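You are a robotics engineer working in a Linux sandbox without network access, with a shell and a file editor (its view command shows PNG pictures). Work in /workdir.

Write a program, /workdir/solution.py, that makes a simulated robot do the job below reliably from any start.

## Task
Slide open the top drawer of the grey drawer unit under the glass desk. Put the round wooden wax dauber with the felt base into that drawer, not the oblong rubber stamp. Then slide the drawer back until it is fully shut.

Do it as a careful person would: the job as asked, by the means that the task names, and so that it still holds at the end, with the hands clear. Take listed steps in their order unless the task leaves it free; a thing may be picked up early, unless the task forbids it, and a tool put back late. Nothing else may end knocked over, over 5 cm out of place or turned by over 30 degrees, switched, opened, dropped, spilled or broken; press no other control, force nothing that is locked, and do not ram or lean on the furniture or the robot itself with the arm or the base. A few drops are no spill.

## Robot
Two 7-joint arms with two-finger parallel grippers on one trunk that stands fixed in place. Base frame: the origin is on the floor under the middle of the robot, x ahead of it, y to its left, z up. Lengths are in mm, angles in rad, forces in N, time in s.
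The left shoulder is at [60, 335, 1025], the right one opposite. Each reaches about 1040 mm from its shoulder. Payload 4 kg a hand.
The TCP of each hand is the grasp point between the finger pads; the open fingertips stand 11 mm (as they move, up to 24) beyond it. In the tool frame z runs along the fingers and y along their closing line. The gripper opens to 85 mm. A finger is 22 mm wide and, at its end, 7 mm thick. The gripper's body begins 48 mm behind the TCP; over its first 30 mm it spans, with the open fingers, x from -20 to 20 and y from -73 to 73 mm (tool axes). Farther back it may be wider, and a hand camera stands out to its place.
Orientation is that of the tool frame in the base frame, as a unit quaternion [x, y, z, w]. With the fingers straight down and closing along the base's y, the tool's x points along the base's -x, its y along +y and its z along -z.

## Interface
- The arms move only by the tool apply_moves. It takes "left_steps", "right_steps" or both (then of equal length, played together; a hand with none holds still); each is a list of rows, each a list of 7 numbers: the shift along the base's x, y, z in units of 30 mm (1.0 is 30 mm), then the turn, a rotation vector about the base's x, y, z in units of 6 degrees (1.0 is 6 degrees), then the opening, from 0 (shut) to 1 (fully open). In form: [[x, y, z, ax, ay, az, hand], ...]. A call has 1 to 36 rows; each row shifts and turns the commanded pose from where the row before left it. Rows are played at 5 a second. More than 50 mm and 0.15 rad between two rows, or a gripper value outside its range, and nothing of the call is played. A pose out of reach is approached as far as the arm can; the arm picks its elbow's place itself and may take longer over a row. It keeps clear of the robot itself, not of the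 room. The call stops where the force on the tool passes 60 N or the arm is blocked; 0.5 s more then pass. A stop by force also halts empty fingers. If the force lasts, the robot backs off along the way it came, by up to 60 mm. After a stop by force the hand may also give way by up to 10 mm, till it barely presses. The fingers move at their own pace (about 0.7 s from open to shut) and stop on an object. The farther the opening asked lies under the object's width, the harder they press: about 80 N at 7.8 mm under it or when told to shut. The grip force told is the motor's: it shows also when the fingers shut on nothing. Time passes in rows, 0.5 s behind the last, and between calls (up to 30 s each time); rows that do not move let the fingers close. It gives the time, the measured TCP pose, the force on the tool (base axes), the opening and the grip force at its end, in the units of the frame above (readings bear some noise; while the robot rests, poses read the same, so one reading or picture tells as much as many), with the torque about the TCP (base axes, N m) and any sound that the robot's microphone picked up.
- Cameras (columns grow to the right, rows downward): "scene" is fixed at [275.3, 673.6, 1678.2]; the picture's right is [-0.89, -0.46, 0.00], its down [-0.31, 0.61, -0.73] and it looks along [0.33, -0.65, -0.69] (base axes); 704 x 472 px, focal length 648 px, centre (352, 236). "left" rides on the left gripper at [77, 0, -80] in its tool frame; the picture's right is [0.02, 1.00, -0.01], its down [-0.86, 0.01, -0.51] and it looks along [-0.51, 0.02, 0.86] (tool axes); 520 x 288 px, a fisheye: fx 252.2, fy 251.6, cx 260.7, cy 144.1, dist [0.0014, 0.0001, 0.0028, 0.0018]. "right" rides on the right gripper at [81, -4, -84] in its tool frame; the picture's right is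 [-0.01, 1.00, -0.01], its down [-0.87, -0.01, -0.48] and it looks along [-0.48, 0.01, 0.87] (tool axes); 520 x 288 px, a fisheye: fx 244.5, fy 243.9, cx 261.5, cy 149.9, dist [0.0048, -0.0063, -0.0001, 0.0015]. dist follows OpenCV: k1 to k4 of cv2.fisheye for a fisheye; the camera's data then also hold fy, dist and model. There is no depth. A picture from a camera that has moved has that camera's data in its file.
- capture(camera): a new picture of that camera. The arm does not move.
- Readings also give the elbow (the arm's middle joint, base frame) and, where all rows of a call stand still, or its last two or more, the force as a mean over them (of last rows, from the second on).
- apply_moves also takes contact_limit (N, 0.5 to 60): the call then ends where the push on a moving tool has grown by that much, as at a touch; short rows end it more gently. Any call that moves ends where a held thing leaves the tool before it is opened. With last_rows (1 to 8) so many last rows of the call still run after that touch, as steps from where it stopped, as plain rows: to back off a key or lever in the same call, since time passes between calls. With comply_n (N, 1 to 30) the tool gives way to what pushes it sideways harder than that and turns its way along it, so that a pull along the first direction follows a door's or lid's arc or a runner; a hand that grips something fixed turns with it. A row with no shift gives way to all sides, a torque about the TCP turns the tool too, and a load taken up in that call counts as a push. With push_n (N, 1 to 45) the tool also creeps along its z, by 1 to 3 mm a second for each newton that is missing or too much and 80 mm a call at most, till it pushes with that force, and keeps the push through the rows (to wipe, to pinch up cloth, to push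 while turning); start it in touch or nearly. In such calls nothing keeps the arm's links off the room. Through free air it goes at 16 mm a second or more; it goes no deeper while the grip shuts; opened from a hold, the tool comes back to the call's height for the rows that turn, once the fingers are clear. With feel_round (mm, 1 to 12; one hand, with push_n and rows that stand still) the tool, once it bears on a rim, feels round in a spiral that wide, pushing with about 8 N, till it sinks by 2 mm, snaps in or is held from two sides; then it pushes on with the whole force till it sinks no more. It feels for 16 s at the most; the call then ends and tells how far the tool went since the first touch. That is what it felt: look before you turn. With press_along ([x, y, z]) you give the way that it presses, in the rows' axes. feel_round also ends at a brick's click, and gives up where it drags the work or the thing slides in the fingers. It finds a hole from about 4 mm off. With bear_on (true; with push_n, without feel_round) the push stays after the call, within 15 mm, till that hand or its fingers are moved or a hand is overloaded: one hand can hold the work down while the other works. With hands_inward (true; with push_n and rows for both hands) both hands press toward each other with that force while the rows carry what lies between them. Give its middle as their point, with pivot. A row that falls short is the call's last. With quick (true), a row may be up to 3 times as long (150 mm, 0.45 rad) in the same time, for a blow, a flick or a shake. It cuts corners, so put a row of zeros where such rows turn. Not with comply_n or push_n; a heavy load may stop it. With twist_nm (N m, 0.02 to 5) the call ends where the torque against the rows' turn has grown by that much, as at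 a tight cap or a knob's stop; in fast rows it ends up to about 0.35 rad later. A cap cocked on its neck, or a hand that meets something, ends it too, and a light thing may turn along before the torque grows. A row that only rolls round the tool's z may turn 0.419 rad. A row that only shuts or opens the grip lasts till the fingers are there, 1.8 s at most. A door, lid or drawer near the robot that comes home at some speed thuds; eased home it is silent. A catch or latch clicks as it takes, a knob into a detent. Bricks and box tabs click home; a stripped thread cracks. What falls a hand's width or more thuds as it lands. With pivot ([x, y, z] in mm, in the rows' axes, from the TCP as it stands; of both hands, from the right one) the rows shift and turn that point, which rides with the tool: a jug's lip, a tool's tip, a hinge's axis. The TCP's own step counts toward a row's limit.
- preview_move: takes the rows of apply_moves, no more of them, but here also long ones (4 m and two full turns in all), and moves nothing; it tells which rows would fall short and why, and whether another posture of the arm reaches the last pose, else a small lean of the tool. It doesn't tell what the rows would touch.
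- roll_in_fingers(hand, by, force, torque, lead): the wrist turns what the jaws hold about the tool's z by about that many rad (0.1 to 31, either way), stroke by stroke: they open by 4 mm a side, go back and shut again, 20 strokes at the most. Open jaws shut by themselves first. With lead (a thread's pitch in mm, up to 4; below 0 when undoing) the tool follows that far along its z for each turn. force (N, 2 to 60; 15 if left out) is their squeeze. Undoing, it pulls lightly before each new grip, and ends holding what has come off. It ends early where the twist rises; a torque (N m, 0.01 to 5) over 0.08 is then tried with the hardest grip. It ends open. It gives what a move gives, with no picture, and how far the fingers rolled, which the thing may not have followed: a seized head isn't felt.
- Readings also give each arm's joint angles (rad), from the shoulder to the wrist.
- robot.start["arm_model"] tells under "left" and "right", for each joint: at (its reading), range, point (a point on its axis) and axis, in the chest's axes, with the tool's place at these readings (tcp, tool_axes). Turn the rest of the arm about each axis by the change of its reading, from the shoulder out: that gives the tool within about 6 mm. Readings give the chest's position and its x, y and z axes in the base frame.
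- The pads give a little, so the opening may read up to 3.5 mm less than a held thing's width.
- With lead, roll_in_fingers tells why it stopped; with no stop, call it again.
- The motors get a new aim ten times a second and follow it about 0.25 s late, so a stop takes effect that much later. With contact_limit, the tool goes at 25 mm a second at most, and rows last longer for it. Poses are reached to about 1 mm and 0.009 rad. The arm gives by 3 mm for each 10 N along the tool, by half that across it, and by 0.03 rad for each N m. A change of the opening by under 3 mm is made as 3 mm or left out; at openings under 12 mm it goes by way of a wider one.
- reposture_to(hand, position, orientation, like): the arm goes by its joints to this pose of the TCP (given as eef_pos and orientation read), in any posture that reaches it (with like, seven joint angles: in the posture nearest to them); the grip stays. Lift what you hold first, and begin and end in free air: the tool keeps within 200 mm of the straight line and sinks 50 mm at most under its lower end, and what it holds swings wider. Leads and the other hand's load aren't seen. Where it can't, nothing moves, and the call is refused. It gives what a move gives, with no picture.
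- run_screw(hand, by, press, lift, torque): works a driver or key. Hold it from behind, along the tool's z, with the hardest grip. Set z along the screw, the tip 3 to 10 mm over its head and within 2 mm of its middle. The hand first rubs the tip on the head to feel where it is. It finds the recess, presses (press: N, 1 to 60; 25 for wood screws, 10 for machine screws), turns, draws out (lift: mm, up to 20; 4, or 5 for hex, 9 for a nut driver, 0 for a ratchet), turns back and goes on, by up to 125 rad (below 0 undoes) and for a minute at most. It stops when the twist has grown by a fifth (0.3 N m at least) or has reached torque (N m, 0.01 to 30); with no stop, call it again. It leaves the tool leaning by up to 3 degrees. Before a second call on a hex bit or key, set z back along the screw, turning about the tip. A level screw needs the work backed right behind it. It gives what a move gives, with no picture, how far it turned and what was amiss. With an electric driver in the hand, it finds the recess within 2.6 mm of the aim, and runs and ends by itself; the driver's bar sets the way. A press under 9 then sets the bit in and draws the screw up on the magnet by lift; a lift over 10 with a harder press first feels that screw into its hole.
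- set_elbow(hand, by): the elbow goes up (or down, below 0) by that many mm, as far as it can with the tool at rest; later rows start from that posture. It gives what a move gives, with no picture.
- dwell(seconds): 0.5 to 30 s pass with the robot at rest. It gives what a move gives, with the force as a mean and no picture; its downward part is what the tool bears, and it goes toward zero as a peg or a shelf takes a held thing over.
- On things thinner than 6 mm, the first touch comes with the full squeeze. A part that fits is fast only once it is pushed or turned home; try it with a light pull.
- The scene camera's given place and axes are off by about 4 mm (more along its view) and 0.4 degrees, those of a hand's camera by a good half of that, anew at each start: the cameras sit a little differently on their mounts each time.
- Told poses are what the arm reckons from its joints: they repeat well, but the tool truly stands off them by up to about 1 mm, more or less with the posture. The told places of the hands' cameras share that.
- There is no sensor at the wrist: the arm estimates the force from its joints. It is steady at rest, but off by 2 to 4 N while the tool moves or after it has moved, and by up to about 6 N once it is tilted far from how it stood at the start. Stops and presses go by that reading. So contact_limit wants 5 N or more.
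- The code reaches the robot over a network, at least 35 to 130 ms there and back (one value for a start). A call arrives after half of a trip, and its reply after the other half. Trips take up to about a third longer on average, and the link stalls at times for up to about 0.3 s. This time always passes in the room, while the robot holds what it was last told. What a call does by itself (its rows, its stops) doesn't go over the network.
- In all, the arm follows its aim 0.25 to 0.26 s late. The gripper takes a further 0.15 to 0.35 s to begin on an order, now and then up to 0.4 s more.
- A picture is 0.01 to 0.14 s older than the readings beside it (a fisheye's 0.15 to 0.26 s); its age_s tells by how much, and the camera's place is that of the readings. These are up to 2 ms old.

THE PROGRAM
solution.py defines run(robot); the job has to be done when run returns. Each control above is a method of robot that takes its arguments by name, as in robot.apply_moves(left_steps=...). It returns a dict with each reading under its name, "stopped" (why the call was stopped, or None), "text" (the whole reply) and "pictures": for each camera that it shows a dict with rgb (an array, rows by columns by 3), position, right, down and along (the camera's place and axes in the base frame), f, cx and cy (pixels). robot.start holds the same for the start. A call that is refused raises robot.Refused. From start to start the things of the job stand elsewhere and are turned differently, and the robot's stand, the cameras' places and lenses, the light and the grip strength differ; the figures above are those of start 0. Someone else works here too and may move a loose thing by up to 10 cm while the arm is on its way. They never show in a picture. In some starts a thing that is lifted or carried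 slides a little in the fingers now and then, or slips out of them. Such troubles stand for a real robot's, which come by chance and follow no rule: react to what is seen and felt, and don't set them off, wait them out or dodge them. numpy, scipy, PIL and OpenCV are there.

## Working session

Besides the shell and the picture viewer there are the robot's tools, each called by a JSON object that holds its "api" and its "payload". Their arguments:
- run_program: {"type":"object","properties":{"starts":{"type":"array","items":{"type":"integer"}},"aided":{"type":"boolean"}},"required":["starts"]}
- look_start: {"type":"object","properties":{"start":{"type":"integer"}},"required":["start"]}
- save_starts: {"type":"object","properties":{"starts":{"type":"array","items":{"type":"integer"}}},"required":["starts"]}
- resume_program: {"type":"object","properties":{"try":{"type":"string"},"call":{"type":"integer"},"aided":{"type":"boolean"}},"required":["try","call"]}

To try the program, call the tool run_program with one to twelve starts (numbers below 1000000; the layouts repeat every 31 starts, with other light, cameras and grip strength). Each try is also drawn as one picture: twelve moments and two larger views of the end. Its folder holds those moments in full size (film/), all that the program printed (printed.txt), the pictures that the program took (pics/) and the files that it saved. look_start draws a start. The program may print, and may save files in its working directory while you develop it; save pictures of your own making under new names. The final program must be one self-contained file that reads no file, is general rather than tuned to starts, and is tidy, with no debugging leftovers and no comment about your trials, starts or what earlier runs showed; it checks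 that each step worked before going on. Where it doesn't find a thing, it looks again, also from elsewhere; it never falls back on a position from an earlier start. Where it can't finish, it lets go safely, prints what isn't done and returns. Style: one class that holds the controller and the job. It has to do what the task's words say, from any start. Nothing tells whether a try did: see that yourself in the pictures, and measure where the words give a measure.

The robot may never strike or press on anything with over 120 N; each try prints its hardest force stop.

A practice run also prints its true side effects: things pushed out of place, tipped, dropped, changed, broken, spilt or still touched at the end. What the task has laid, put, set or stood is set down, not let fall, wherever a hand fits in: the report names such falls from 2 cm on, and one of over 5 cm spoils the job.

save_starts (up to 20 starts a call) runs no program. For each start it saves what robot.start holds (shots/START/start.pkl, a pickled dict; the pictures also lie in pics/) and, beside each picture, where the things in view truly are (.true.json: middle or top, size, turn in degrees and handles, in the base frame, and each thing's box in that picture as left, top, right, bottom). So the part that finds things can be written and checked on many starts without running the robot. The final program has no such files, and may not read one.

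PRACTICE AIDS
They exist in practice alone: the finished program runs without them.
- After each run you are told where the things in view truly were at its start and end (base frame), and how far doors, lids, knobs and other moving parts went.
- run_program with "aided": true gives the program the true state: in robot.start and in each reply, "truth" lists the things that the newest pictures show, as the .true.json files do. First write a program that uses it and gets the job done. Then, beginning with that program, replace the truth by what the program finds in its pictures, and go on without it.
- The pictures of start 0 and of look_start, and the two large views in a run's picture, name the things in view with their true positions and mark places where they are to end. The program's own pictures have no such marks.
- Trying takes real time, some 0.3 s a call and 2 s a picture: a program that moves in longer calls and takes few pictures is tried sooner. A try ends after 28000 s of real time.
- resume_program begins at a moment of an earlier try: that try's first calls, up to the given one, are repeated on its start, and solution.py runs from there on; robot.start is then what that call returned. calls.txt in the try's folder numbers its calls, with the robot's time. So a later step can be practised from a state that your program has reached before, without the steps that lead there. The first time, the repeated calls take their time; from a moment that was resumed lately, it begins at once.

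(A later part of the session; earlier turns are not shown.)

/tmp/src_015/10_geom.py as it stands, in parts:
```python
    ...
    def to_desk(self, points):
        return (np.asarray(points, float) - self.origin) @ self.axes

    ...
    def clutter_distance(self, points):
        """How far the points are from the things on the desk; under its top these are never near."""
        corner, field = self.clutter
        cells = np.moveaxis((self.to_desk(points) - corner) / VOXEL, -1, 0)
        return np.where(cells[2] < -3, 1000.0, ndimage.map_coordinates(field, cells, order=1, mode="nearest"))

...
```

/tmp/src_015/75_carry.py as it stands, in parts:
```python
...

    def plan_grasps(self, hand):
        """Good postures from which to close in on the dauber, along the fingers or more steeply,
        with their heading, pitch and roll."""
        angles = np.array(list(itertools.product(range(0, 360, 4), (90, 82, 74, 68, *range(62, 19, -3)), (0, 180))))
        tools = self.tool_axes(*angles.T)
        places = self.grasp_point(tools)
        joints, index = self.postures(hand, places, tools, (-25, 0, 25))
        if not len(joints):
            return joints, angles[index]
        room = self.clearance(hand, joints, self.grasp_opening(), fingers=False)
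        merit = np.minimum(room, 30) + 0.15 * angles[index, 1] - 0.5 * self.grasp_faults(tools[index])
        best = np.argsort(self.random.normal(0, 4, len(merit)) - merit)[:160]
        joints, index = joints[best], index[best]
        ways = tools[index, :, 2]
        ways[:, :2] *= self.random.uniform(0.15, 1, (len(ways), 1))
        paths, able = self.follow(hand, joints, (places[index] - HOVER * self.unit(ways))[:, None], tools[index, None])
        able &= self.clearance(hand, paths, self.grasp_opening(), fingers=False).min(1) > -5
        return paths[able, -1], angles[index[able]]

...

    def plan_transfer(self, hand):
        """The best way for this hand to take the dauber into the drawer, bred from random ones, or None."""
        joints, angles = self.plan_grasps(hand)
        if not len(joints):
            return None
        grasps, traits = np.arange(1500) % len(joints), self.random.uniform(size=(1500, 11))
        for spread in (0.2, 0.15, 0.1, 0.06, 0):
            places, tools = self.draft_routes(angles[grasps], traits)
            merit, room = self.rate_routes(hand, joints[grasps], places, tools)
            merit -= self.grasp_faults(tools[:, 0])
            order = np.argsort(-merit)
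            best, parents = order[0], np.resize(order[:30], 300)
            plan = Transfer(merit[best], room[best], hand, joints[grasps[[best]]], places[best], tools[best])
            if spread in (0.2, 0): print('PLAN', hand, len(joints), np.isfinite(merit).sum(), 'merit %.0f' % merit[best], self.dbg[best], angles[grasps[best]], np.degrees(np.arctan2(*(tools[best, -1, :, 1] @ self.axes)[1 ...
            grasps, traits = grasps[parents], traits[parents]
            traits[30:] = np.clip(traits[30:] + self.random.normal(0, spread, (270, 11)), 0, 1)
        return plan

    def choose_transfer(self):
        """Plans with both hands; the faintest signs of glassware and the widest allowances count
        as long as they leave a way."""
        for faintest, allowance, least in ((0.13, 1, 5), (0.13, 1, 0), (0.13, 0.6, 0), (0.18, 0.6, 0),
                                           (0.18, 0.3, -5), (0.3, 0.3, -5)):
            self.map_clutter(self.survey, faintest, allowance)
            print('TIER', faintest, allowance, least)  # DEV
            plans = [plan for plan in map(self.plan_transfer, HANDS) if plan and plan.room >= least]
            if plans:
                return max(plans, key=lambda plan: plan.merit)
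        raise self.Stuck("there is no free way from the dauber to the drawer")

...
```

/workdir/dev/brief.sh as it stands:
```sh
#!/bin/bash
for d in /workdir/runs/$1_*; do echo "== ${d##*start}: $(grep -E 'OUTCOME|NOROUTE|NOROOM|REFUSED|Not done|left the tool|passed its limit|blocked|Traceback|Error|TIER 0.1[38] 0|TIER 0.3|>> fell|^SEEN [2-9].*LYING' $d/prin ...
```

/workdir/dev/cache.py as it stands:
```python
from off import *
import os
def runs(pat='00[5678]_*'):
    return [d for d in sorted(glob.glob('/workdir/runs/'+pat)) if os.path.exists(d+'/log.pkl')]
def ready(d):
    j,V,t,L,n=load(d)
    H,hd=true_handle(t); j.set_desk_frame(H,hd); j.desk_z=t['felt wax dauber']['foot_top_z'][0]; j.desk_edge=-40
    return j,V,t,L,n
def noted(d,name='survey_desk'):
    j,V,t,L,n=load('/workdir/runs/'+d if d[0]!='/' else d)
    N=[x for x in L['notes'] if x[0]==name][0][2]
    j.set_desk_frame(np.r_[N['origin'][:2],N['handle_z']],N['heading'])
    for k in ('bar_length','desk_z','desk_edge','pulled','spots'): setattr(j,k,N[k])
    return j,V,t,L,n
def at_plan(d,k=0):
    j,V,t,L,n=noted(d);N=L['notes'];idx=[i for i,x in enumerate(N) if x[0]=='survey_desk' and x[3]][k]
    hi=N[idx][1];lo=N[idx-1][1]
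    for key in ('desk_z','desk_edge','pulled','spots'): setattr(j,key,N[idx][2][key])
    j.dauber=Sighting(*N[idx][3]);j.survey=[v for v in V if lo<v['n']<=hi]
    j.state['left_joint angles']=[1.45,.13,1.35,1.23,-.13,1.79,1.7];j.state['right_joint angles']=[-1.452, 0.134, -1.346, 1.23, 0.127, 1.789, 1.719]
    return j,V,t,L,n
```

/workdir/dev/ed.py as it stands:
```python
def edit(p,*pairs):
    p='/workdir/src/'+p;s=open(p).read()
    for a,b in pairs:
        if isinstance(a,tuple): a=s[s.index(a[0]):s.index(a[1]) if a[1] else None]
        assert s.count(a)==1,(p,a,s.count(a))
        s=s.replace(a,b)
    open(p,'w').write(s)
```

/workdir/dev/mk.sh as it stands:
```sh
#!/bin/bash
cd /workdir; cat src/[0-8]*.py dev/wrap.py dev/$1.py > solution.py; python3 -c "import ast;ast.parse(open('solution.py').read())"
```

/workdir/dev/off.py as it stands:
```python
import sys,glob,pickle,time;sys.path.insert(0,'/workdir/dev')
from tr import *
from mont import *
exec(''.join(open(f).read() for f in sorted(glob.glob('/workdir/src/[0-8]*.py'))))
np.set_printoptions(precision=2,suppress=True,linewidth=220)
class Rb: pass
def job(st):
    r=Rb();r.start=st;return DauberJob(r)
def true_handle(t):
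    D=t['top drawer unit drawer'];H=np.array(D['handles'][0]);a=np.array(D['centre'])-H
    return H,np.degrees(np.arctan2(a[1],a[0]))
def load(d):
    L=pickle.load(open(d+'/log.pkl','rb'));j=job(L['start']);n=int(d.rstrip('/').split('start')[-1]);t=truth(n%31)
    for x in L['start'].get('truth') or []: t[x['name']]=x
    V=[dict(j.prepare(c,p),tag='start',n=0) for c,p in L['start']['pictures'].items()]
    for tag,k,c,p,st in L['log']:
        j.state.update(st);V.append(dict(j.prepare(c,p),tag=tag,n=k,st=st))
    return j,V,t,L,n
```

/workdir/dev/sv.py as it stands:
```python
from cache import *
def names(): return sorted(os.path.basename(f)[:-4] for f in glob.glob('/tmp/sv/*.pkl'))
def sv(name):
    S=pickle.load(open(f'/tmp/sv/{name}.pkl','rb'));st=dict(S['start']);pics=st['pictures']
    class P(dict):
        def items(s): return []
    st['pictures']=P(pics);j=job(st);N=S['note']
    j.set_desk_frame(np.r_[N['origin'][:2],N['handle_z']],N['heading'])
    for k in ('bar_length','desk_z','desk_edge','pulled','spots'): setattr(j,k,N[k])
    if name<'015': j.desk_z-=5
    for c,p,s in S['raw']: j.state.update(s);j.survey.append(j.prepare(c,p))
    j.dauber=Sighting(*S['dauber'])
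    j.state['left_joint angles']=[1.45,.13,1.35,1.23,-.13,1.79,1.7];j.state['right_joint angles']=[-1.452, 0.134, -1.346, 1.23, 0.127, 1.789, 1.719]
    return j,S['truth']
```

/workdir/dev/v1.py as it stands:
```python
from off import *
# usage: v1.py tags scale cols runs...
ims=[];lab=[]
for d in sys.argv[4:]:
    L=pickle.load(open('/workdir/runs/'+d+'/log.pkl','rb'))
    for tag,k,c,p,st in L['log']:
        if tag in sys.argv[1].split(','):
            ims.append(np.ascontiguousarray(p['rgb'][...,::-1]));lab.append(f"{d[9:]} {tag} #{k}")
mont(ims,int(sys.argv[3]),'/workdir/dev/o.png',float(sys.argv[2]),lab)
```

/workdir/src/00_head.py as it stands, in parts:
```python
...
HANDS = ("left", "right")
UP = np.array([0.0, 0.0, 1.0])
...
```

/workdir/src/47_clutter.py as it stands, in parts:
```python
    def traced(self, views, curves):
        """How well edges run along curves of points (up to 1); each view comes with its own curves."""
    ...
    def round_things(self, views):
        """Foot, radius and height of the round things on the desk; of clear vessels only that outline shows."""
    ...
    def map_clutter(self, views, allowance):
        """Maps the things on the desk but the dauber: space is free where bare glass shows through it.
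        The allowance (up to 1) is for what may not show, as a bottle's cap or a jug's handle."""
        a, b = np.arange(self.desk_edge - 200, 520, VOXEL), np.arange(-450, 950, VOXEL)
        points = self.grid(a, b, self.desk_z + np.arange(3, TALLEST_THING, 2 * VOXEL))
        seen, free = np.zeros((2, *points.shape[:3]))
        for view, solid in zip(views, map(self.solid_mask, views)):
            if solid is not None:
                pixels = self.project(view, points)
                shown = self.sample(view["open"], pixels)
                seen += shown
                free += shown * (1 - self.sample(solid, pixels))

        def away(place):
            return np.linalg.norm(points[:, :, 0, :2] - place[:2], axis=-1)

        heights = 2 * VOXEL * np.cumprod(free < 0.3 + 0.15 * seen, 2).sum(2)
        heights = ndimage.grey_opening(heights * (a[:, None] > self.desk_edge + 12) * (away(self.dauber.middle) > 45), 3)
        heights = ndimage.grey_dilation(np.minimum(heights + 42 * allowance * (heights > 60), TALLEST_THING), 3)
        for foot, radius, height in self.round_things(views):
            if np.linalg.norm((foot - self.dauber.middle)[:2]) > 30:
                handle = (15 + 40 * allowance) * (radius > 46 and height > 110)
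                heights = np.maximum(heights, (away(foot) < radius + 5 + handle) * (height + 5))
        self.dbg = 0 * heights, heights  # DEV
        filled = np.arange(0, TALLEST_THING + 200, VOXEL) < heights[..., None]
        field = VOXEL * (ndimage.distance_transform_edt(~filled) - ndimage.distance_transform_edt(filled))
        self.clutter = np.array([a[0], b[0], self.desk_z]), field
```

```bash
cd /workdir/dev && python3 - <<'E'
from ed import edit
edit('75_carry.py',
("def plan_grasps(self, hand):","def plan_grasps(self, hand, least):"),
("fingers=False).min(1) > -5","fingers=False).min(1) > least"),
("def plan_transfer(self, hand):","def plan_transfer(self, hand, least):"),
("self.plan_grasps(hand)","self.plan_grasps(hand, least)"),
(('''        """Plans with both hands; the faintest''','''            if plans:'''),'''        """Plans with both hands; the widest allowances count as long as they leave a way."""
        for allowance, least in ((1, 5), (1, 0), (0.6, 0), (0.6, -5), (0.3, -5), (0.3, -12)):
            self.map_clutter(self.survey, allowance)
            print('TIER', allowance, least)  # DEV
            plans = [self.plan_transfer(hand, least) for hand in HANDS]
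            plans = [plan for plan in plans if plan and plan.room >= least]
'''))
E
grep -n -A12 'def choose_transfer' ../src/75_carry.py
python3 - <<'E'
from sv import *
prev=None
for n in names():
    if n.startswith('011_64'): continue
    S=pickle.load(open(f'/tmp/sv/{n}.pkl','rb'));m=S['dauber'][0]
    if not n.endswith('_0'):
        R=Rotation.from_euler('z',S['note']['heading'],degrees=True).as_matrix()
        print(n,((prev-S['note']['origin'])@R).round(),((m-prev)@R).round(),np.linalg.norm((m-prev)[:2]).round(),S['dauber'][1][2])
    prev=m
j,t=sv('015_133_1');j.choose_transfer()
j,t=sv('015_133_0');j.choose_transfer()
j,t=sv('013_1014_1');j.choose_transfer()
j,t=sv('015_144_1');j.choose_transfer()
E
```

```text
108:    def choose_transfer(self):
109-        """Plans with both hands; the widest allowances count as long as they leave a way."""
110-        for allowance, least in ((1, 5), (1, 0), (0.6, 0), (0.6, -5), (0.3, -5), (0.3, -12)):
111-            self.map_clutter(self.survey, allowance)
112-            print('TIER', allowance, least)  # DEV
113-            plans = [self.plan_transfer(hand, least) for hand in HANDS]
114-            plans = [plan for plan in plans if plan and plan.room >= least]
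115-            if plans:
116-                return max(plans, key=lambda plan: plan.merit)
117-        raise self.Stuck("there is no free way from the dauber to the drawer")
118-
119-    def take_dauber(self, plan):
120-        """Closes in on the dauber, looking at it on the way, and grips it; tells whether it is held."""
011_78_1 [ 46.  44. 852.] [63. 16. -0.] 65.0 1.0
013_1014_1 [176. 311. 685.] [ 26. -42.   0.] 50.0 1.0
013_101_1 [-24. 148. 818.] [ 41. -56.   0.] 69.0 1.0
013_65_2 [109. 305. 731.] [ 3. -1.  2.] 3.0 1.0
013_90_1 [ 37. 458. 752.] [  2. -54.  -2.] 54.0 1.0
014_105_1 [103.  29. 826.] [-68. -39.   1.] 79.0 1.0
014_105_2 [ 35. -10. 827.] [ -6. -10.  -1.] 12.0 1.0
014_106_1 [193. 171. 858.] [ 4. 17.  0.] 18.0 1.0
014_69_1 [197. 412. 789.] [-19.   3.  -1.] 19.0 1.0
014_73_1 [ 46.  70. 702.] [ 36. -19.  -6.] 40.0 -0.21486178267511977
014_73_2 [ 82.  51. 696.] [ 1. -0. -0.] 1.0 -0.21486178267511977
014_76_1 [ 25. 382. 845.] [-18.  -7.   0.] 20.0 1.0
014_76_2 [  7. 375. 845.] [-0. -1.  3.] 1.0 1.0
014_77_1 [-25. 228. 853.] [73. 41.  0.] 84.0 1.0
014_77_2 [ 48. 269. 853.] [-11. -11.  -1.] 15.0 1.0
014_89_1 [ 20. 180. 770.] [-21. -18.  -2.] 27.0 1.0
014_89_2 [ -1. 162. 768.] [71. 42.  1.] 82.0 1.0
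014_91_1 [156. 180. 780.] [-16.  15.   0.] 22.0 1.0
015_133_1 [236. 323. 855.] [-13.  91.  -2.] 92.0 1.0
015_144_1 [183. 277. 888.] [ 12. -75.  -1.] 76.0 1.0
TIER 1 5
TIER 1 0
TIER 0.6 0
TIER 0.6 -5
PLAN left 26 61 merit -68 [ -2.62  25.13 -11.83   0.26] [48 26  0] -175.0 
PLAN left 26 219 merit 1 [-3.18 35.05 20.79  0.26] [48 32  0] -154.0 [[223, 414, 869], [22, 224, 1113], [16, 113, 1113], [6, -31, 1113], [-102, -6, 1113]]
TIER 1 5
PLAN left 157 372 merit 60 [13.36 35.84 27.59  0.5 ] [12 47  0] -122.0 
PLAN left 157 279 merit 78 [33.56 30.6  30.1   0.57] [356  47   0] -127.0 [[236, 323, 872], [69, 348, 1064], [92, 252, 1064], [6, 100, 1064], [-81, 39, 1064]]
TIER 1 5
PLAN left 4 361 merit 52 [ 7.21 25.34 18.5   0.19] [324  38   0] -165.0 
PLAN left 4 281 merit 59 [ 7.21 19.32 21.17  0.28] [324  38   0] -133.0 [[202, 268, 702], [178, 288, 848], [135, 172, 848], [12, 27, 848], [-67, 27, 848]]
TIER 1 5
TIER 1 0
TIER 0.6 0
TIER 0.6 -5
TIER 0.3 -5
PLAN left 54 460 merit 10 [-2.25 33.32 14.64  0.53] [304  23   0] -175.0 
PLAN left 54 274 merit 18 [-2.96 37.06 23.7   0.43] [304  29   0] -175.0 [[195, 202, 908], [105, 311, 1111], [47, 253, 1111], [0, 100, 1111], [-128, 0, 1111]]
```

```bash
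cd /workdir/dev && cat > t_jug.py <<'E'
from sv import *
for n in ['010_20_0','015_144_0','015_144_1','010_9_0','015_133_0','015_133_1','013_101_0','013_101_1','015_125_0']:
    j,t=sv(n)
    for foot,r,h in j.round_things(j.survey):
        if r>46 and 120<h<180:
            ph=np.radians(np.arange(0,360,2.5));way=np.c_[np.cos(ph),np.sin(ph),0*ph]
            rr=np.array([1.1,1.25,1.4,1.55,1.68,1.68,1.66,1.63,1.6,1.57]);zz=np.array([.93,.93,.92,.91,.85,.75,.65,.55,.45,.35])
            P=foot+way[:,None,None]*((rr-1)*np.arange(.8,1.21,.08)[:,None]+1)[...,None]*r+zz[:,None]*h*UP
            per=np.array([ndimage.gaussian_filter1d(j.traced([v],[P]).mean(1),2,mode='wrap') for v in j.survey])*1.5
            A=ndimage.gaussian_filter1d(j.traced(j.survey,[P]*9).mean(1),2,mode='wrap')
            # spout: the rim bulges
            print(n,'%3d'%(2.5*A.argmax()),' '.join('%2d'%max(100*x,0) for x in A.reshape(-1,4).max(1)))
E
python3 t_jug.py
```

```text
010_20_0 160  3  2  0  0  0  2  2  3  3  0  0  0  4  6  6  9 11  3  2  1  0  1  0  0  4  5  1  0  9  9  0  0  0  0  0  3
015_144_0 165  6  2  0  0  0  1  0  0  0  1  0  0  5  6  7  8 12 11  3  1  0  0  0  0  2  4  3  0  6  6  3  2  0  0  3  6
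015_144_1 340  1 10  9  0  2  1  0  1  4  3  0  0  3  6  3  2  3  7  9  3  0  0  0  2  6  6  2  0 10 11  5  0  1 10 11  2
010_9_0 202  5  4  0  0  0  0  0  0  0  2  3  0  0  0  5  7  3  2 12 28 31 29 21  9  3  0  2  4  6  2  0  0  1  2  1  5
015_133_0 205  3  0  0  0  1  1  0  0  0  3  6  0  0  0  8  8  3  1  8 26 33 32 27 16  2  0  2  3  2  0  0  0  0  0  1  5
015_133_1 205  2  8 11  9  3  0  0  0  0  3  3  0  0  0 12 12  1  7 16 26 32 31 29 17  2  0  3  2  0  0  0  0  0  0  5  8
013_101_0  72  0  0  0  0  0  2  9 12 10  6  8  8  6  3  1  1  0  0  6  7  2  0  0  0  0  3  1  0  0  0  0  0  0  0  0  0
013_101_1  90  0  0  0  0  0  2  4  7 10 10  7  5  2  0  0  3  4  1  0  9 10  5  0  0  2  5  2  0  0  0  0  0  0  0  0  0
015_125_0 110  0  0  4 11 10  4  0  0  0  8 29 30 22 15  0  0  4  6  2  2  1  0  0  0  0  0  0  0  0  0  0  0  0  0  0  0
```

```bash
cd /workdir/dev && python3 - <<'E'
from ed import edit
edit('47_clutter.py',("handle = (15 + 40 * allowance) * (radius","handle = 50 * allowance * (radius"))
E
cat > t_move.py <<'E'
from sv import *
import io,contextlib
from multiprocessing import Pool
def one(name):
    j,t=sv(name);n=int(name.split('_')[1])
    d0=j.dauber;mc=j.map_clutter;rng=np.random.default_rng(n);out='';memo={}
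    def m(v,a):
        if a not in memo:
            now=j.dauber;j.dauber=d0;mc(v,a);j.dauber=now;memo[a]=j.clutter
        j.clutter=memo[a]
    j.map_clutter=m
    for k in range(5):
        m(j.survey,.3)
        for _ in range(200):
            an=rng.uniform(0,1.57)+1.57*k+(rng.uniform(0,7) if _>30 else 0);p=d0.middle+(k>0)*rng.uniform(50,100)*np.array([np.cos(an),np.sin(an),0])
            if j.to_desk(p)[0]>j.desk_edge+30 and j.clutter_distance(p[None])[0]>38: break
        j.dauber=d0._replace(middle=p)
        f=io.StringIO()
        with contextlib.redirect_stdout(f):
            try: P=j.choose_transfer();r=f"{P.hand[0]}{P.room:.0f} up{P.places[1,2]-P.places[0,2]:.0f}"
            except j.Stuck: r='STUCK'
        D=min(np.linalg.norm(p-j.arms[h]['shoulder']) for h in HANDS);T=f.getvalue().count('TIER')
        out+=f" | {(j.to_desk(p)[:2]).round().astype(int).tolist()} D{D:.0f} T{T} {r}" if T>1 else f" | {r}"
    return f"L{n%31} {name}"+out
if __name__=='__main__':
    by={int(n.split('_')[1])%31:n for n in names() if n.endswith('_0') and '011_64' not in n}
    with Pool(2) as p:
        for s in p.imap(one,[by[k] for k in sorted(by) if len(sys.argv)<2 or str(k) in sys.argv[1:]]): print(s,flush=True)
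E
time timeout 570 python3 t_move.py
```

```text
L0 013_93_0 | l15 up39 | l15 up36 | l16 up37 | l15 up35 | l15 up37
L1 015_125_0 | l24 up35 | l32 up35 | l34 up35 | l17 up42 | l30 up36
L2 013_64_0 | r33 up35 | r32 up35 | r34 up35 | r27 up49 | r27 up37
L3 015_127_0 | r28 up228 | r24 up225 | r24 up219 | l11 up233 | l28 up237
L4 015_128_0 | [165, 426] D890 T2 l1 up44 | l9 up35 | [149, 335] D883 T6 l-8 up120 | [172, 363] D902 T4 l-4 up118 | l12 up37
L5 011_67_0 | r15 up237 | r15 up211 | l16 up217 | l14 up209 | l14 up212
L6 013_99_0 | l16 up35 | l16 up35 | r15 up35 | l16 up46 | l16 up37
L7 014_69_0 | l28 up36 | l35 up35 | l35 up35 | l30 up36 | l36 up35
L8 013_101_0 | l20 up37 | r15 up36 | r15 up35 | l17 up36 | r16 up36
L9 015_133_0 | l32 up197 | l8 up239 | l22 up197 | l6 up186 | l10 up209
L10 015_134_0 | l22 up240 | l21 up328 | l17 up247 | l12 up266 | l23 up249
L11 014_73_0 | l28 up36 | l16 up59 | l34 up35 | l32 up35 | l28 up37
L12 015_136_0 | r36 up35 | r34 up38 | r37 up35 | r31 up35 | r33 up35
L13 014_106_0 | l20 up35 | l25 up35 | r16 up35 | r13 up35 | l16 up35
L14 014_76_0 | l36 up37 | l34 up35 | l35 up37 | l35 up35 | l34 up35
L15 014_77_0 | r25 up37 | l25 up35 | l23 up35 | r24 up35 | r18 up38
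L16 011_78_0 | r28 up35 | l27 up35 | l28 up35 | r27 up35 | l27 up35
L17 011_79_0 | l30 up36 | l30 up36 | l31 up35 | l32 up35 | l32 up35
L18 011_80_0 | l33 up35 | r35 up35 | r34 up35 | r35 up38 | l34 up40
L19 015_143_0 | r34 up35 | l35 up35 | r35 up35 | r31 up36 | r26 up44
L20 015_144_0 | l27 up198 | l33 up207 | l18 up200 | l17 up198 | l30 up213
L21 013_1013_0 | l27 up327 | [13, 456] D744 T2 l24 up310 | l28 up321 | l33 up324 | l28 up335
L22 015_146_0 | l8 up108 | l23 up132 | [150, 250] D954 T5 l-5 up116 | l7 up45 | l32 up141
L23 015_147_0 | l29 up35 | l19 up35 | l23 up35 | l28 up35 | l24 up36
L24 015_148_0 | l24 up35 | l15 up43 | [24, -12] D678 T2 l4 up35 | [28, -24] D687 T2 l2 up39 | [89, 77] D690 T2 l0 up36
L25 011_87_0 | l21 up35 | r15 up36 | l20 up35 | l18 up37 | r7 up49
L26 015_150_0 | l27 up335 | l31 up335 | l25 up314 | l11 up324 | l24 up266
L27 014_89_0 | r29 up35 | l29 up37 | r28 up35 | r28 up35 | r24 up35
L28 013_90_0 | l32 up35 | l32 up35 | l32 up35 | l29 up35 | l31 up35
real	9m30.012s
user	0m0.600s
sys	0m0.081s
```

```bash
cd /workdir && sed -i 's/TIER 0.1\[38\] 0|TIER 0.3/TIER 0/' dev/brief.sh && bash dev/mk.sh full && pgrep -af t_move
```

```text
(no output)
```

{"api": "run_program", "payload": {"starts": [133,147,144,1014,159,163,164,176,179,181,185,155]}}

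```text
start 133: the program ran to its end; ended at 322 s after 115 calls; force stops 0; side effects: none; picture: runs/017_start133/film.png
truly, at the start (base frame, mm): top drawer unit drawer middle [1031.0, -30.0, 515.0], slid to 0.0 (shut 0.0, open 512.0); felt wax dauber middle [971.0, 285.0, 854.0], turned -93.0 degrees
truly, at the end (base frame, mm): top drawer unit drawer middle [1031.0, -30.0, 515.0], slid to 0.0 (shut 0.0, open 512.0); felt wax dauber middle [954.0, -91.0, 529.0], turned 174.0 degrees
truly, parts that move: top drawer unit drawer slides from 0 (shut) to 512 (open) mm: 0 at the start, 0 to 296.1 on the way, 0 at the end; middle drawer unit drawer slides from 0 (shut) to 512 (open) mm: 0 at the start, 0 to 0 on the way, 0 at the end

start 147: the program ran to its end; ended at 260 s after 96 calls; force stops 0; side effects: none; picture: runs/017_start147/film.png
truly, at the start (base frame, mm): top drawer unit drawer middle [864.0, 551.0, 494.0], slid to 0.0 (shut 0.0, open 392.0); felt wax dauber middle [707.0, 632.0, 762.0], turned 94.0 degrees; bore oil refill bottle cap middle [539.0, 651.0, 866.0], turned 94.0 degrees; bore oil refill bottle middle [539.0, 651.0, 804.0], turned 94.0 degrees; bath concentrate bottle cap middle [607.0, 762.0, 866.0], turned 104.0 degrees; bath concentrate bottle middle [607.0, 762.0, 804.0], turned 104.0 degrees; kitchen roll middle [767.0, 423.0, 849.0], turned -5.0 degrees
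truly, at the end (base frame, mm): top drawer unit drawer middle [864.0, 551.0, 494.0], slid to -0.0 (shut 0.0, open 392.0)
truly, parts that move: top drawer unit drawer slides from 0 (shut) to 392 (open) mm: 0 at the start, 0 to 323.6 on the way, -0 at the end; middle drawer unit drawer slides from 0 (shut) to 392 (open) mm: 0 at the start, 0 to 0 on the way, 0 at the end; bottom drawer unit drawer slides from 0 (shut) to 392 (open) mm: 0 at the start, 0 to 0 on the way, 0 at the end

start 144: the program ran to its end; ended at 258 s after 88 calls; force stops 0; side effects: none; picture: runs/017_start144/film.png
truly, at the start (base frame, mm): top drawer unit drawer middle [969.0, -208.0, 568.0], slid to 0.0 (shut 0.0, open 501.0); felt wax dauber middle [916.0, 80.0, 885.0], turned 83.0 degrees
truly, at the end (base frame, mm): top drawer unit drawer middle [969.0, -208.0, 568.0], slid to 0.0 (shut 0.0, open 501.0); felt wax dauber middle [891.0, -183.0, 585.0], turned 65.0 degrees
truly, parts that move: top drawer unit drawer slides from 0 (shut) to 501 (open) mm: 0 at the start, 0 to 287.7 on the way, 0 at the end; middle drawer unit drawer slides from 0 (shut) to 501 (open) mm: 0 at the start, 0 to 0 on the way, 0 at the end

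start 1014: the program ran to its end; ended at 253 s after 91 calls; force stops 0; side effects: none; picture: runs/017_start1014/film.png
truly, at the start (base frame, mm): top drawer unit drawer middle [1034.0, -82.0, 433.0], slid to -0.0 (shut 0.0, open 459.0); felt wax dauber middle [944.0, 222.0, 685.0], turned 10.0 degrees; bore oil refill bottle cap middle [817.0, 191.0, 779.0], turned -95.0 degrees; bore oil refill bottle middle [817.0, 191.0, 723.0], turned -95.0 degrees
truly, at the end (base frame, mm): top drawer unit drawer middle [1034.0, -82.0, 433.0], slid to -0.0 (shut 0.0, open 459.0); felt wax dauber middle [980.0, -49.0, 444.0], turned -10.0 degrees
truly, parts that move: top drawer unit drawer slides from 0 (shut) to 459 (open) mm: -0 at the start, -0 to 275.8 on the way, -0 at the end; middle drawer unit drawer slides from 0 (shut) to 459 (open) mm: 0 at the start, 0 to 0 on the way, 0 at the end; bottom drawer unit drawer slides from 0 (shut) to 459 (open) mm: 0 at the start, 0 to 0 on the way, 0 at the end

start 159: the program ran to its end; ended at 483 s after 160 calls; force stops 0; side effects: none; picture: runs/017_start159/film.png
truly, at the start (base frame, mm): top drawer unit drawer middle [1027.0, -77.0, 527.0], slid to 0.0 (shut 0.0, open 446.0); felt wax dauber middle [933.0, 348.0, 862.0], turned -1.0 degrees; bore oil refill bottle cap middle [815.0, 310.0, 983.0], turned -41.0 degrees
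truly, at the end (base frame, mm): top drawer unit drawer middle [1027.0, -77.0, 527.0], slid to 0.0 (shut 0.0, open 446.0); felt wax dauber middle [957.0, -139.0, 534.0], turned -18.0 degrees
truly, parts that move: top drawer unit drawer slides from 0 (shut) to 446 (open) mm: 0 at the start, 0 to 328.8 on the way, 0 at the end; middle drawer unit drawer slides from 0 (shut) to 446 (open) mm: 0 at the start, 0 to 0 on the way, 0 at the end; kit case lid turns from 0 (shut) to 200 (open) degrees: 189.6 at the start, 189.6 to 189.6 on the way, 189.6 at the end

start 163: the program ran to its end; ended at 279 s after 102 calls; force stops 0; side effects: none; picture: runs/017_start163/film.png
truly, at the start (base frame, mm): top drawer unit drawer middle [1006.0, -251.0, 530.0], slid to 0.0 (shut 0.0, open 466.0); felt wax dauber middle [749.0, -75.0, 816.0], turned 2.0 degrees
truly, at the end (base frame, mm): top drawer unit drawer middle [1006.0, -251.0, 530.0], slid to 0.1 (shut 0.0, open 466.0); felt wax dauber middle [953.0, -151.0, 545.0], turned -7.0 degrees
truly, parts that move: top drawer unit drawer slides from 0 (shut) to 466 (open) mm: 0 at the start, 0 to 328.8 on the way, 0.1 at the end; middle drawer unit drawer slides from 0 (shut) to 466 (open) mm: 0 at the start, 0 to 0 on the way, 0 at the end

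start 164: the program ran to its end; ended at 264 s after 88 calls; force stops 0; side effects: none; picture: runs/017_start164/film.png
truly, at the start (base frame, mm): top drawer unit drawer middle [1031.0, -30.0, 515.0], slid to 0.0 (shut 0.0, open 512.0); felt wax dauber middle [971.0, 285.0, 854.0], turned -93.0 degrees
truly, at the end (base frame, mm): top drawer unit drawer middle [1031.0, -30.0, 515.0], slid to 0.3 (shut 0.0, open 512.0); felt wax dauber middle [970.0, -2.0, 529.0], turned -119.0 degrees
truly, parts that move: top drawer unit drawer slides from 0 (shut) to 512 (open) mm: 0 at the start, 0 to 289.8 on the way, 0.3 at the end; middle drawer unit drawer slides from 0 (shut) to 512 (open) mm: 0 at the start, 0 to 0 on the way, 0 at the end

start 176: the program ran to its end; ended at 440 s after 150 calls; force stops 0; side effects: wax pad on the floor; picture: runs/017_start176/film.png
truly, at the start (base frame, mm): top drawer unit drawer middle [1025.0, -56.0, 543.0], slid to 0.0 (shut 0.0, open 433.0); felt wax dauber middle [850.0, 353.0, 864.0], turned -20.0 degrees
truly, at the end (base frame, mm): top drawer unit drawer middle [1025.0, -56.0, 543.0], slid to 0.1 (shut 0.0, open 433.0); felt wax dauber middle [407.0, 296.0, 20.0], turned -89.0 degrees
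truly, parts that move: top drawer unit drawer slides from 0 (shut) to 433 (open) mm: 0 at the start, 0 to 344.5 on the way, 0.1 at the end; middle drawer unit drawer slides from 0 (shut) to 433 (open) mm: 0 at the start, 0 to 0 on the way, 0 at the end

start 179: the program ran to its end; ended at 255 s after 90 calls; force stops 0; side effects: none; picture: runs/017_start179/film.png
truly, at the start (base frame, mm): top drawer unit drawer middle [779.0, 622.0, 445.0], slid to 0.0 (shut 0.0, open 448.0); felt wax dauber middle [592.0, 484.0, 690.0], turned 40.0 degrees; kitchen roll middle [635.0, 670.0, 768.0], turned -113.0 degrees; kitchen roll middle [743.0, 542.0, 768.0], turned 27.0 degrees; stock wax tin lid middle [591.0, 886.0, 686.0], turned -77.0 degrees; stock wax tin middle [591.0, 886.0, 676.0], turned -77.0 degrees
truly, at the end (base frame, mm): top drawer unit drawer middle [779.0, 622.0, 445.0], slid to 0.0 (shut 0.0, open 448.0)
truly, parts that move: top drawer unit drawer slides from 0 (shut) to 448 (open) mm: 0 at the start, 0 to 291 on the way, 0 at the end; middle drawer unit drawer slides from 0 (shut) to 448 (open) mm: 0 at the start, 0 to 0 on the way, 0 at the end; bottom drawer unit drawer slides from 0 (shut) to 448 (open) mm: 0 at the start, 0 to 0 on the way, 0 at the end

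start 181: the program ran to its end; ended at 376 s after 133 calls; force stops 0; side effects: none; picture: runs/017_start181/film.png
truly, at the start (base frame, mm): top drawer unit drawer middle [704.0, 777.0, 408.0], slid to 0.0 (shut 0.0, open 434.0); felt wax dauber middle [283.0, 1003.0, 680.0], turned 62.0 degrees; kitchen roll middle [391.0, 853.0, 761.0], turned -69.0 degrees
truly, at the end (base frame, mm): top drawer unit drawer middle [704.0, 777.0, 408.0], slid to 0.0 (shut 0.0, open 434.0)
truly, parts that move: top drawer unit drawer slides from 0 (shut) to 434 (open) mm: 0 at the start, 0 to 301.7 on the way, 0 at the end; middle drawer unit drawer slides from 0 (shut) to 434 (open) mm: 0 at the start, 0 to 0 on the way, 0 at the end; bottom drawer unit drawer slides from 0 (shut) to 434 (open) mm: 0 at the start, 0 to 0 on the way, 0 at the end; kit case lid turns from 0 (shut) to 200 (open) degrees: 189.6 at the start, 189.6 to 189.6 on the way, 189.6 at the end

start 185: the program ran to its end; ended at 420 s after 142 calls; force stops 0; side effects: none; picture: runs/017_start185/film.png
truly, at the start (base frame, mm): top drawer unit drawer middle [962.0, -172.0, 444.0], slid to 0.0 (shut 0.0, open 448.0); felt wax dauber middle [876.0, 243.0, 688.0], turned -91.0 degrees; bath concentrate bottle cap middle [775.0, 112.0, 785.0], turned -91.0 degrees; bath concentrate bottle middle [775.0, 112.0, 728.0], turned -91.0 degrees; kitchen roll middle [853.0, -5.0, 769.0], turned -114.0 degrees
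truly, at the end (base frame, mm): top drawer unit drawer middle [962.0, -172.0, 444.0], slid to 0.1 (shut 0.0, open 448.0); felt wax dauber middle [907.0, -150.0, 455.0], turned -136.0 degrees
truly, parts that move: top drawer unit drawer slides from 0 (shut) to 448 (open) mm: 0 at the start, 0 to 273.2 on the way, 0.1 at the end; middle drawer unit drawer slides from 0 (shut) to 448 (open) mm: 0 at the start, 0 to 0 on the way, 0 at the end; bottom drawer unit drawer slides from 0 (shut) to 448 (open) mm: 0 at the start, 0 to 0 on the way, 0 at the end; kit case lid turns from 0 (shut) to 200 (open) degrees: 189.6 at the start, 189.6 to 189.6 on the way, 189.6 at the end

start 155: the program did not end by itself; ended at 132 s after 46 calls; force stops 0; side effects: none; picture: runs/017_start155/film.png
truly, at the start (base frame, mm): top drawer unit drawer middle [1066.0, -190.0, 563.0], slid to 0.0 (shut 0.0, open 463.0); felt wax dauber middle [950.0, 179.0, 881.0], turned 41.0 degrees
truly, at the end (base frame, mm): top drawer unit drawer middle [736.0, -165.0, 563.0], slid to 331.8 (shut 0.0, open 463.0); felt wax dauber middle [950.0, 179.0, 881.0], turned 41.0 degrees; top drawer unit drawer inside top [797.0, -169.0, 549.0], turned -94.0 degrees
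truly, parts that move: top drawer unit drawer slides from 0 (shut) to 463 (open) mm: 0 at the start, 0 to 331.8 on the way, 331.8 at the end; middle drawer unit drawer slides from 0 (shut) to 463 (open) mm: 0 at the start, 0 to 0 on the way, 0 at the end
 [ 344.  -31. 1110.]  
   # 21 apply right 63.6 n2 [456.6, -137.5, 608.5] F [-2.3, 0.7, 0.3] w 85.3 el [ 343.  -31. 1110.]  
>> find_drawer 21
   # 22 repos right 67.5 dq 0.06 of 0.72 in 3.9 [406.6, -147.3, 715.8] F [-0.2, 1.5, -0.1] w 85.3 el [ 358. -260. 1314.]  
   # 23 repos right 69.7 dq 0.03 of 0.45 in 2.2 [546.0, -156.8, 865.3] F [-1.9, 1.7, -0.8] w 85.3 el [ 238. -235. 1394.]  
PULLED 330.0 331.8 [0.35 0.57 0.52 0.08]
>> survey_desk 24
   # 25 repos right 72.7 dq 0.02 of 0.69 in 3.0 [594.5, -117.3, 994.9] F [-0.6, 1.6, -0.5] w 85.3 el [ 197. -303. 1422.]  
   # 26 repos right 75.6 dq 0.00 of 0.69 in 2.9 [544.3, -240.5, 1112.1] F [-0.3, 0.3, 0.1] w 85.3 el [ 133. -337. 1439.]  
   # 27 repos right 78.4 dq 0.15 of 0.69 in 2.8 [379.6, -420.5, 1230.0] F [0.6, 0.1, -0.1] w 85.3 el [  63. -336. 1446.]  
   # 28 repos left 82.3 dq 0.02 of 0.88 in 3.9 [748.3, -115.4, 1197.9] F [1.3, 0.2, -2.4] w 85.3 el [ 301.  157. 1323.]  
   # 30 repos left 85.3 dq 0.01 of 0.36 in 3.0 [759.8, 81.0, 1213.0] F [1.4, 0.4, 0.1] w 85.3 el [ 249.  195. 1376.]  
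   # 32 repos left 88.3 dq 0.04 of 0.56 in 3.0 [777.2, 310.8, 1212.7] F [2.0, -0.7, -0.5] w 85.3 el [ 240.  285. 1403.]  
SEEN 3 [([99.0, 358.0, 882.0], '', 0.98)]
   # 34 repos left 96.4 dq 0.04 of 1.14 in 8.1 [643.3, 162.7, 1156.8] F [3.6, -1.0, -0.4] w 85.3 el [ 201.  276. 1417.]  
   # 35 repos left 100.6 dq 0.01 of 1.18 in 4.2 [724.4, 364.0, 1067.3] F [2.3, -2.6, -0.2] w 85.3 el [ 333.  398. 1338.]  
   # 37 repos left 104.3 dq 0.02 of 0.79 in 3.7 [632.9, 304.5, 854.3] F [2.8, 1.0, 0.6] w 85.3 el [ 319.  388. 1352.]  
   # 38 repos left 107.4 dq 0.09 of 0.79 in 3.1 [643.9, 337.9, 845.7] F [0.7, 0.1, 0.3] w 85.3 el [ 304.  380. 1364.]  
   # 39 repos left 110.4 dq 0.02 of 0.77 in 3.0 [718.0, 200.0, 1061.8] F [1.1, -2.6, -2.0] w 85.3 el [ 286.  360. 1378.]  
   # 41 repos left 114.5 dq 0.04 of 0.83 in 4.1 [626.1, -6.8, 897.8] F [2.9, 0.2, -0.1] w 85.3 el [ 316.  280. 1355.]  
   # 42 repos left 118.0 dq 0.01 of 0.92 in 3.5 [622.9, 50.8, 835.7] F [0.7, 0.6, -1.2] w 85.3 el [ 311.  182. 1329.]  
   # 43 repos left 121.4 dq 0.02 of 0.88 in 3.4 [697.6, 31.8, 1068.0] F [0.3, -1.3, -1.6] w 85.3 el [ 266.   86. 1299.]  
SEEN 6 [([100.0, 358.0, 882.0], '', 0.98)]
>> transfer_dauber 44
   # 45 repos left 128.7 dq 0.01 of 0.91 in 7.3 [514.7, 358.7, 1245.9] F [1.4, -2.1, 1.3] w 85.3 el [ 150.  159. 1398.]  
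   # 46 repos left 132.1 dq 0.02 of 0.94 in 3.4 [379.5, 420.1, 1230.0] F [0.9, 0.1, 1.3] w 85.3 el [  84.  286. 1443.]
```

```bash
cd /workdir; bash dev/brief.sh 017; ls -la --time-style=full-iso runs/017_start155 runs/013_start105 | cut -c1-120; tail -3 runs/017_start155/calls.txt | cut -c1-200; echo; tail -c 600 runs/013_start105/printed.txt; echo; for r in 013 015 017; do ls -l --time-style=+%T runs/${r}_*/printed.txt | awk '{print $6,$7}' | sort | tr '\n' ' ' | sed 's/runs\///g; s/\/printed.txt//g'; echo; done; free -m; cat /sys/fs/cgroup/memory.max /sys/fs/cgroup/memory.events 2>/dev/null
```

```text
== 1014: stowed;
== 133: missed;stowed;
== 144: stowed;
== 147:    # 40 reposture_to REFUSED it found no way there; nothing moved;stowed;
== 155: 
== 159: missed;SLIP[668.4, -54.7, 630.0];missed;SEEN 4 [([48.0, 399.0, 863.0], '', 0.76), ([47.0, 404.0, 858.0], 'LYING', 0.75), ([-43.0, 872.0, 856.0], 'LYING', 0.77)];Not done: putting the dauber into the drawer (the dauber isn't to be seen).;
== 163: stowed;
== 164: stowed;
== 176: SLIP[792.1, 310.8, 1195.8];lost;>> fell_into_drawer 69;SEEN 4 [([-82.0, 284.0, 889.0], '', 0.79), ([-81.0, 275.0, 884.0], 'LYING', 0.87)];SEEN 5 [([-83.0, -283.0, 866.0], '', 0.81), ([-77.0, -292.0, 855.0], 'LYING', 0.83)];Not done: putting the dauber into the drawer (the dauber isn't to be seen).;
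== 179: stowed;
== 181: SLIP[465.5, 510.6, 497.8];lost;>> fell_into_drawer 79;Not done: putting the dauber into the drawer (the dauber isn't to be seen).;
== 185: missed;stowed;
runs/013_start105:
total 1484
drwxr-xr-x  4 agent agent    4096 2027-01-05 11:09:39.331285137 +0000 .
drwxr-xr-x 98 agent agent    4096 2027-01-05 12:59:48.775601110 +0000 ..
-rw-r--r--  1 agent agent    1140 1970-01-01 00:00:00.000000000 +0000 calls.txt
drwxr-xr-x  2 agent agent    4096 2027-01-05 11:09:38.923285117 +0000 film
-rw-r--r--  1 agent agent 1411241 1970-01-01 00:00:00.000000000 +0000 film.png
drwxr-xr-x  2 agent agent    4096 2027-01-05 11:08:55.791156600 +0000 pics
-rw-r--r--  1 agent agent    5252 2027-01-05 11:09:17.551284096 +0000 printed.txt
-rw-r--r--  1 agent agent   73732 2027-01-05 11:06:26.946727045 +0000 solution.py

runs/017_start155:
total 1492
drwxr-xr-x  4 agent agent    4096 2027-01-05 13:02:42.667609423 +0000 .
drwxr-xr-x 98 agent agent    4096 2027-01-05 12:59:48.775601110 +0000 ..
-rw-r--r--  1 agent agent     997 1970-01-01 00:00:00.000000000 +0000 calls.txt
drwxr-xr-x  2 agent agent    4096 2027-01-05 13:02:42.295609405 +0000 film
-rw-r--r--  1 agent agent 1415808 1970-01-01 00:00:00.000000000 +0000 film.png
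drwxr-xr-x  2 agent agent    4096 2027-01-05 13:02:03.531204336 +0000 pics
-rw-r--r--  1 agent agent    4380 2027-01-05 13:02:17.683608228 +0000 printed.txt
-rw-r--r--  1 agent agent   78723 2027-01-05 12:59:31.683494175 +0000 solution.py
44 121.5 s capture
45 128.7 s reposture_to
46 132.1 s reposture_to

r 49
   # 50 repos right 151.3 dq 0.02 of 0.70 in 7.4 [539.3, -232.9, 1113.7] F [2.3, -1.8, 3.4] w 85.0 el [ 247. -393. 1396.]  
   # 51 repos right 154.0 dq 0.02 of 0.68 in 2.7 [430.1, -268.4, 1135.1] F [1.8, 1.1, 2.8] w 85.0 el [ 160. -363. 1432.]  
   # 52 repos right 156.8 dq 0.08 of 0.69 in 2.8 [380.3, -420.1, 1230.3] F [0.2, 1.3, 1.5] w 85.0 el [  64. -337. 1446.]  
PLAN left 60 219 merit 53 [25.64 25.46 21.31  0.23] [342  30   0] -155.0 
PLAN left 60 197 merit 54 [25.64 25.45 20.32  0.23] [342  30   0] -156.0 [[106, 30, 845], [53, 40, 885], [54, 7, 885], [0, -23, 885], [-101, -6, 885]]

11:09:07 013_start64 11:09:17 013_start105 11:09:43 013_start93 11:10:35 013_start99 11:10:52 013_start1013 11:11:04 013_start91 11:11:22 013_start92 11:11:33 013_start106 11:12:06 013_start1014 11:12:34 013_start101 11:12:38 013_start65 11:13:45 013_start90 
12:03:36 015_start143 12:03:50 015_start134 12:04:15 015_start146 12:04:34 015_start150 12:04:40 015_start125 12:04:45 015_start147 12:04:48 015_start136 12:05:08 015_start133 12:05:42 015_start127 12:05:47 015_start128 12:06:54 015_start148 12:07:40 015_start144 
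13:02:17 017_start155 13:02:26 017_start1014 13:03:23 017_start163 13:04:09 017_start179 13:04:53 017_start133 13:04:58 017_start147 13:05:01 017_start144 13:05:12 017_start164 13:05:27 017_start181 13:06:16 017_start185 13:07:16 017_start176 13:08:46 017_start159 
               total        used        free      shared  buff/cache   available
Mem:            3983         302        3734          13         140        3680
Swap:              0           0           0
```

```bash
cd /workdir && grep -v '^ *$' runs/017_start176/printed.txt | sed -n '/transfer_dauber/,/shut_drawer/p' | grep -v repos | cut -c1-250
```

```text
>> transfer_dauber 46
TIER 1 5
PLAN left 148 297 merit -39 [ 66.4  -40.2   22.92   0.73] [20 53  0] -161.0 
PLAN left 148 244 merit 35 [58.71 26.27 22.73  0.45] [344  38   0] -166.0 [[77, 420, 885], [18, 440, 1196], [22, 212, 1196], [-40, 0, 1196], [-149, -63, 1196]]
>> take_dauber 50
   # 51 apply left 162.5 n2 [827.7, 359.8, 981.9] F [1.2, -2.5, -0.3] w 60.5 el [ 335.  369. 1341.]  
CLOSE 1.0 [-2.4   0.42 -1.98]
   # 53 apply left 165.5 n11 [836.4, 356.7, 928.7] F [1.1, -0.3, 0.0] w 60.5 el [ 359.  386. 1315.]  
CLOSE 1.0 [ 0.4  -0.18 -0.15]
   # 55 apply left 168.4 n10 [847.6, 353.3, 884.4] F [0.5, -0.6, 1.1] w 60.5 el [ 382.  396. 1287.]  
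CLOSE 1.0 [ 0.09  0.34 -0.18]
   # 57 apply left 170.0 n2 [847.7, 353.2, 884.6] F [0.5, -0.8, 1.4] w 32.4 el [ 382.  396. 1287.]  
>> carry 57
   # 58 apply left 177.8 n36 [793.3, 367.6, 1165.4] F [0.9, -0.7, -1.4] w 32.4 el [ 264.  333. 1393.]  
   # 59 apply left 179.2 n4 [787.6, 368.8, 1197.1] F [1.0, -1.1, -2.8] w 32.4 el [ 257.  332. 1396.]  
   # 60 apply left 180.4 n13 [792.1, 310.8, 1195.8] F [1.0, -0.7, -0.1] w 0.0 el [ 253.  309. 1398.] stopped in row 4 (left hand): the held thing left the tool; the commanded pose is now the  ['heard: thud']
   # 61 apply left 182.2 n2 [792.2, 310.6, 1195.6] F [-0.2, -1.5, -0.4] w 60.5 el [ 253.  309. 1398.]  ['heard: thud']
   # 62 apply left 183.6 n4 [791.8, 310.7, 1226.1] F [1.9, -0.1, 0.3] w 60.5 el [ 253.  309. 1398.]  
OUTCOME lost
>> survey_desk 62
SEEN 3 [([-85.0, 459.0, 866.0], '', 0.79)]
>> fell_into_drawer 69
SEEN 3 []
>> survey_desk 80
SEEN 4 [([-82.0, 284.0, 889.0], '', 0.79), ([-81.0, 275.0, 884.0], 'LYING', 0.87)]
SEEN 7 []
SEEN 7 []
>> survey_desk 119
SEEN 5 [([-83.0, -283.0, 866.0], '', 0.81), ([-77.0, -292.0, 855.0], 'LYING', 0.83)]
Not done: putting the dauber into the drawer (the dauber isn't to be seen).
>> shut_drawer 129
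```

```bash
cd /workdir/dev && python3 v1.py fell 1.4 2 017_start181 015_start148
```

```text
(no output)
```

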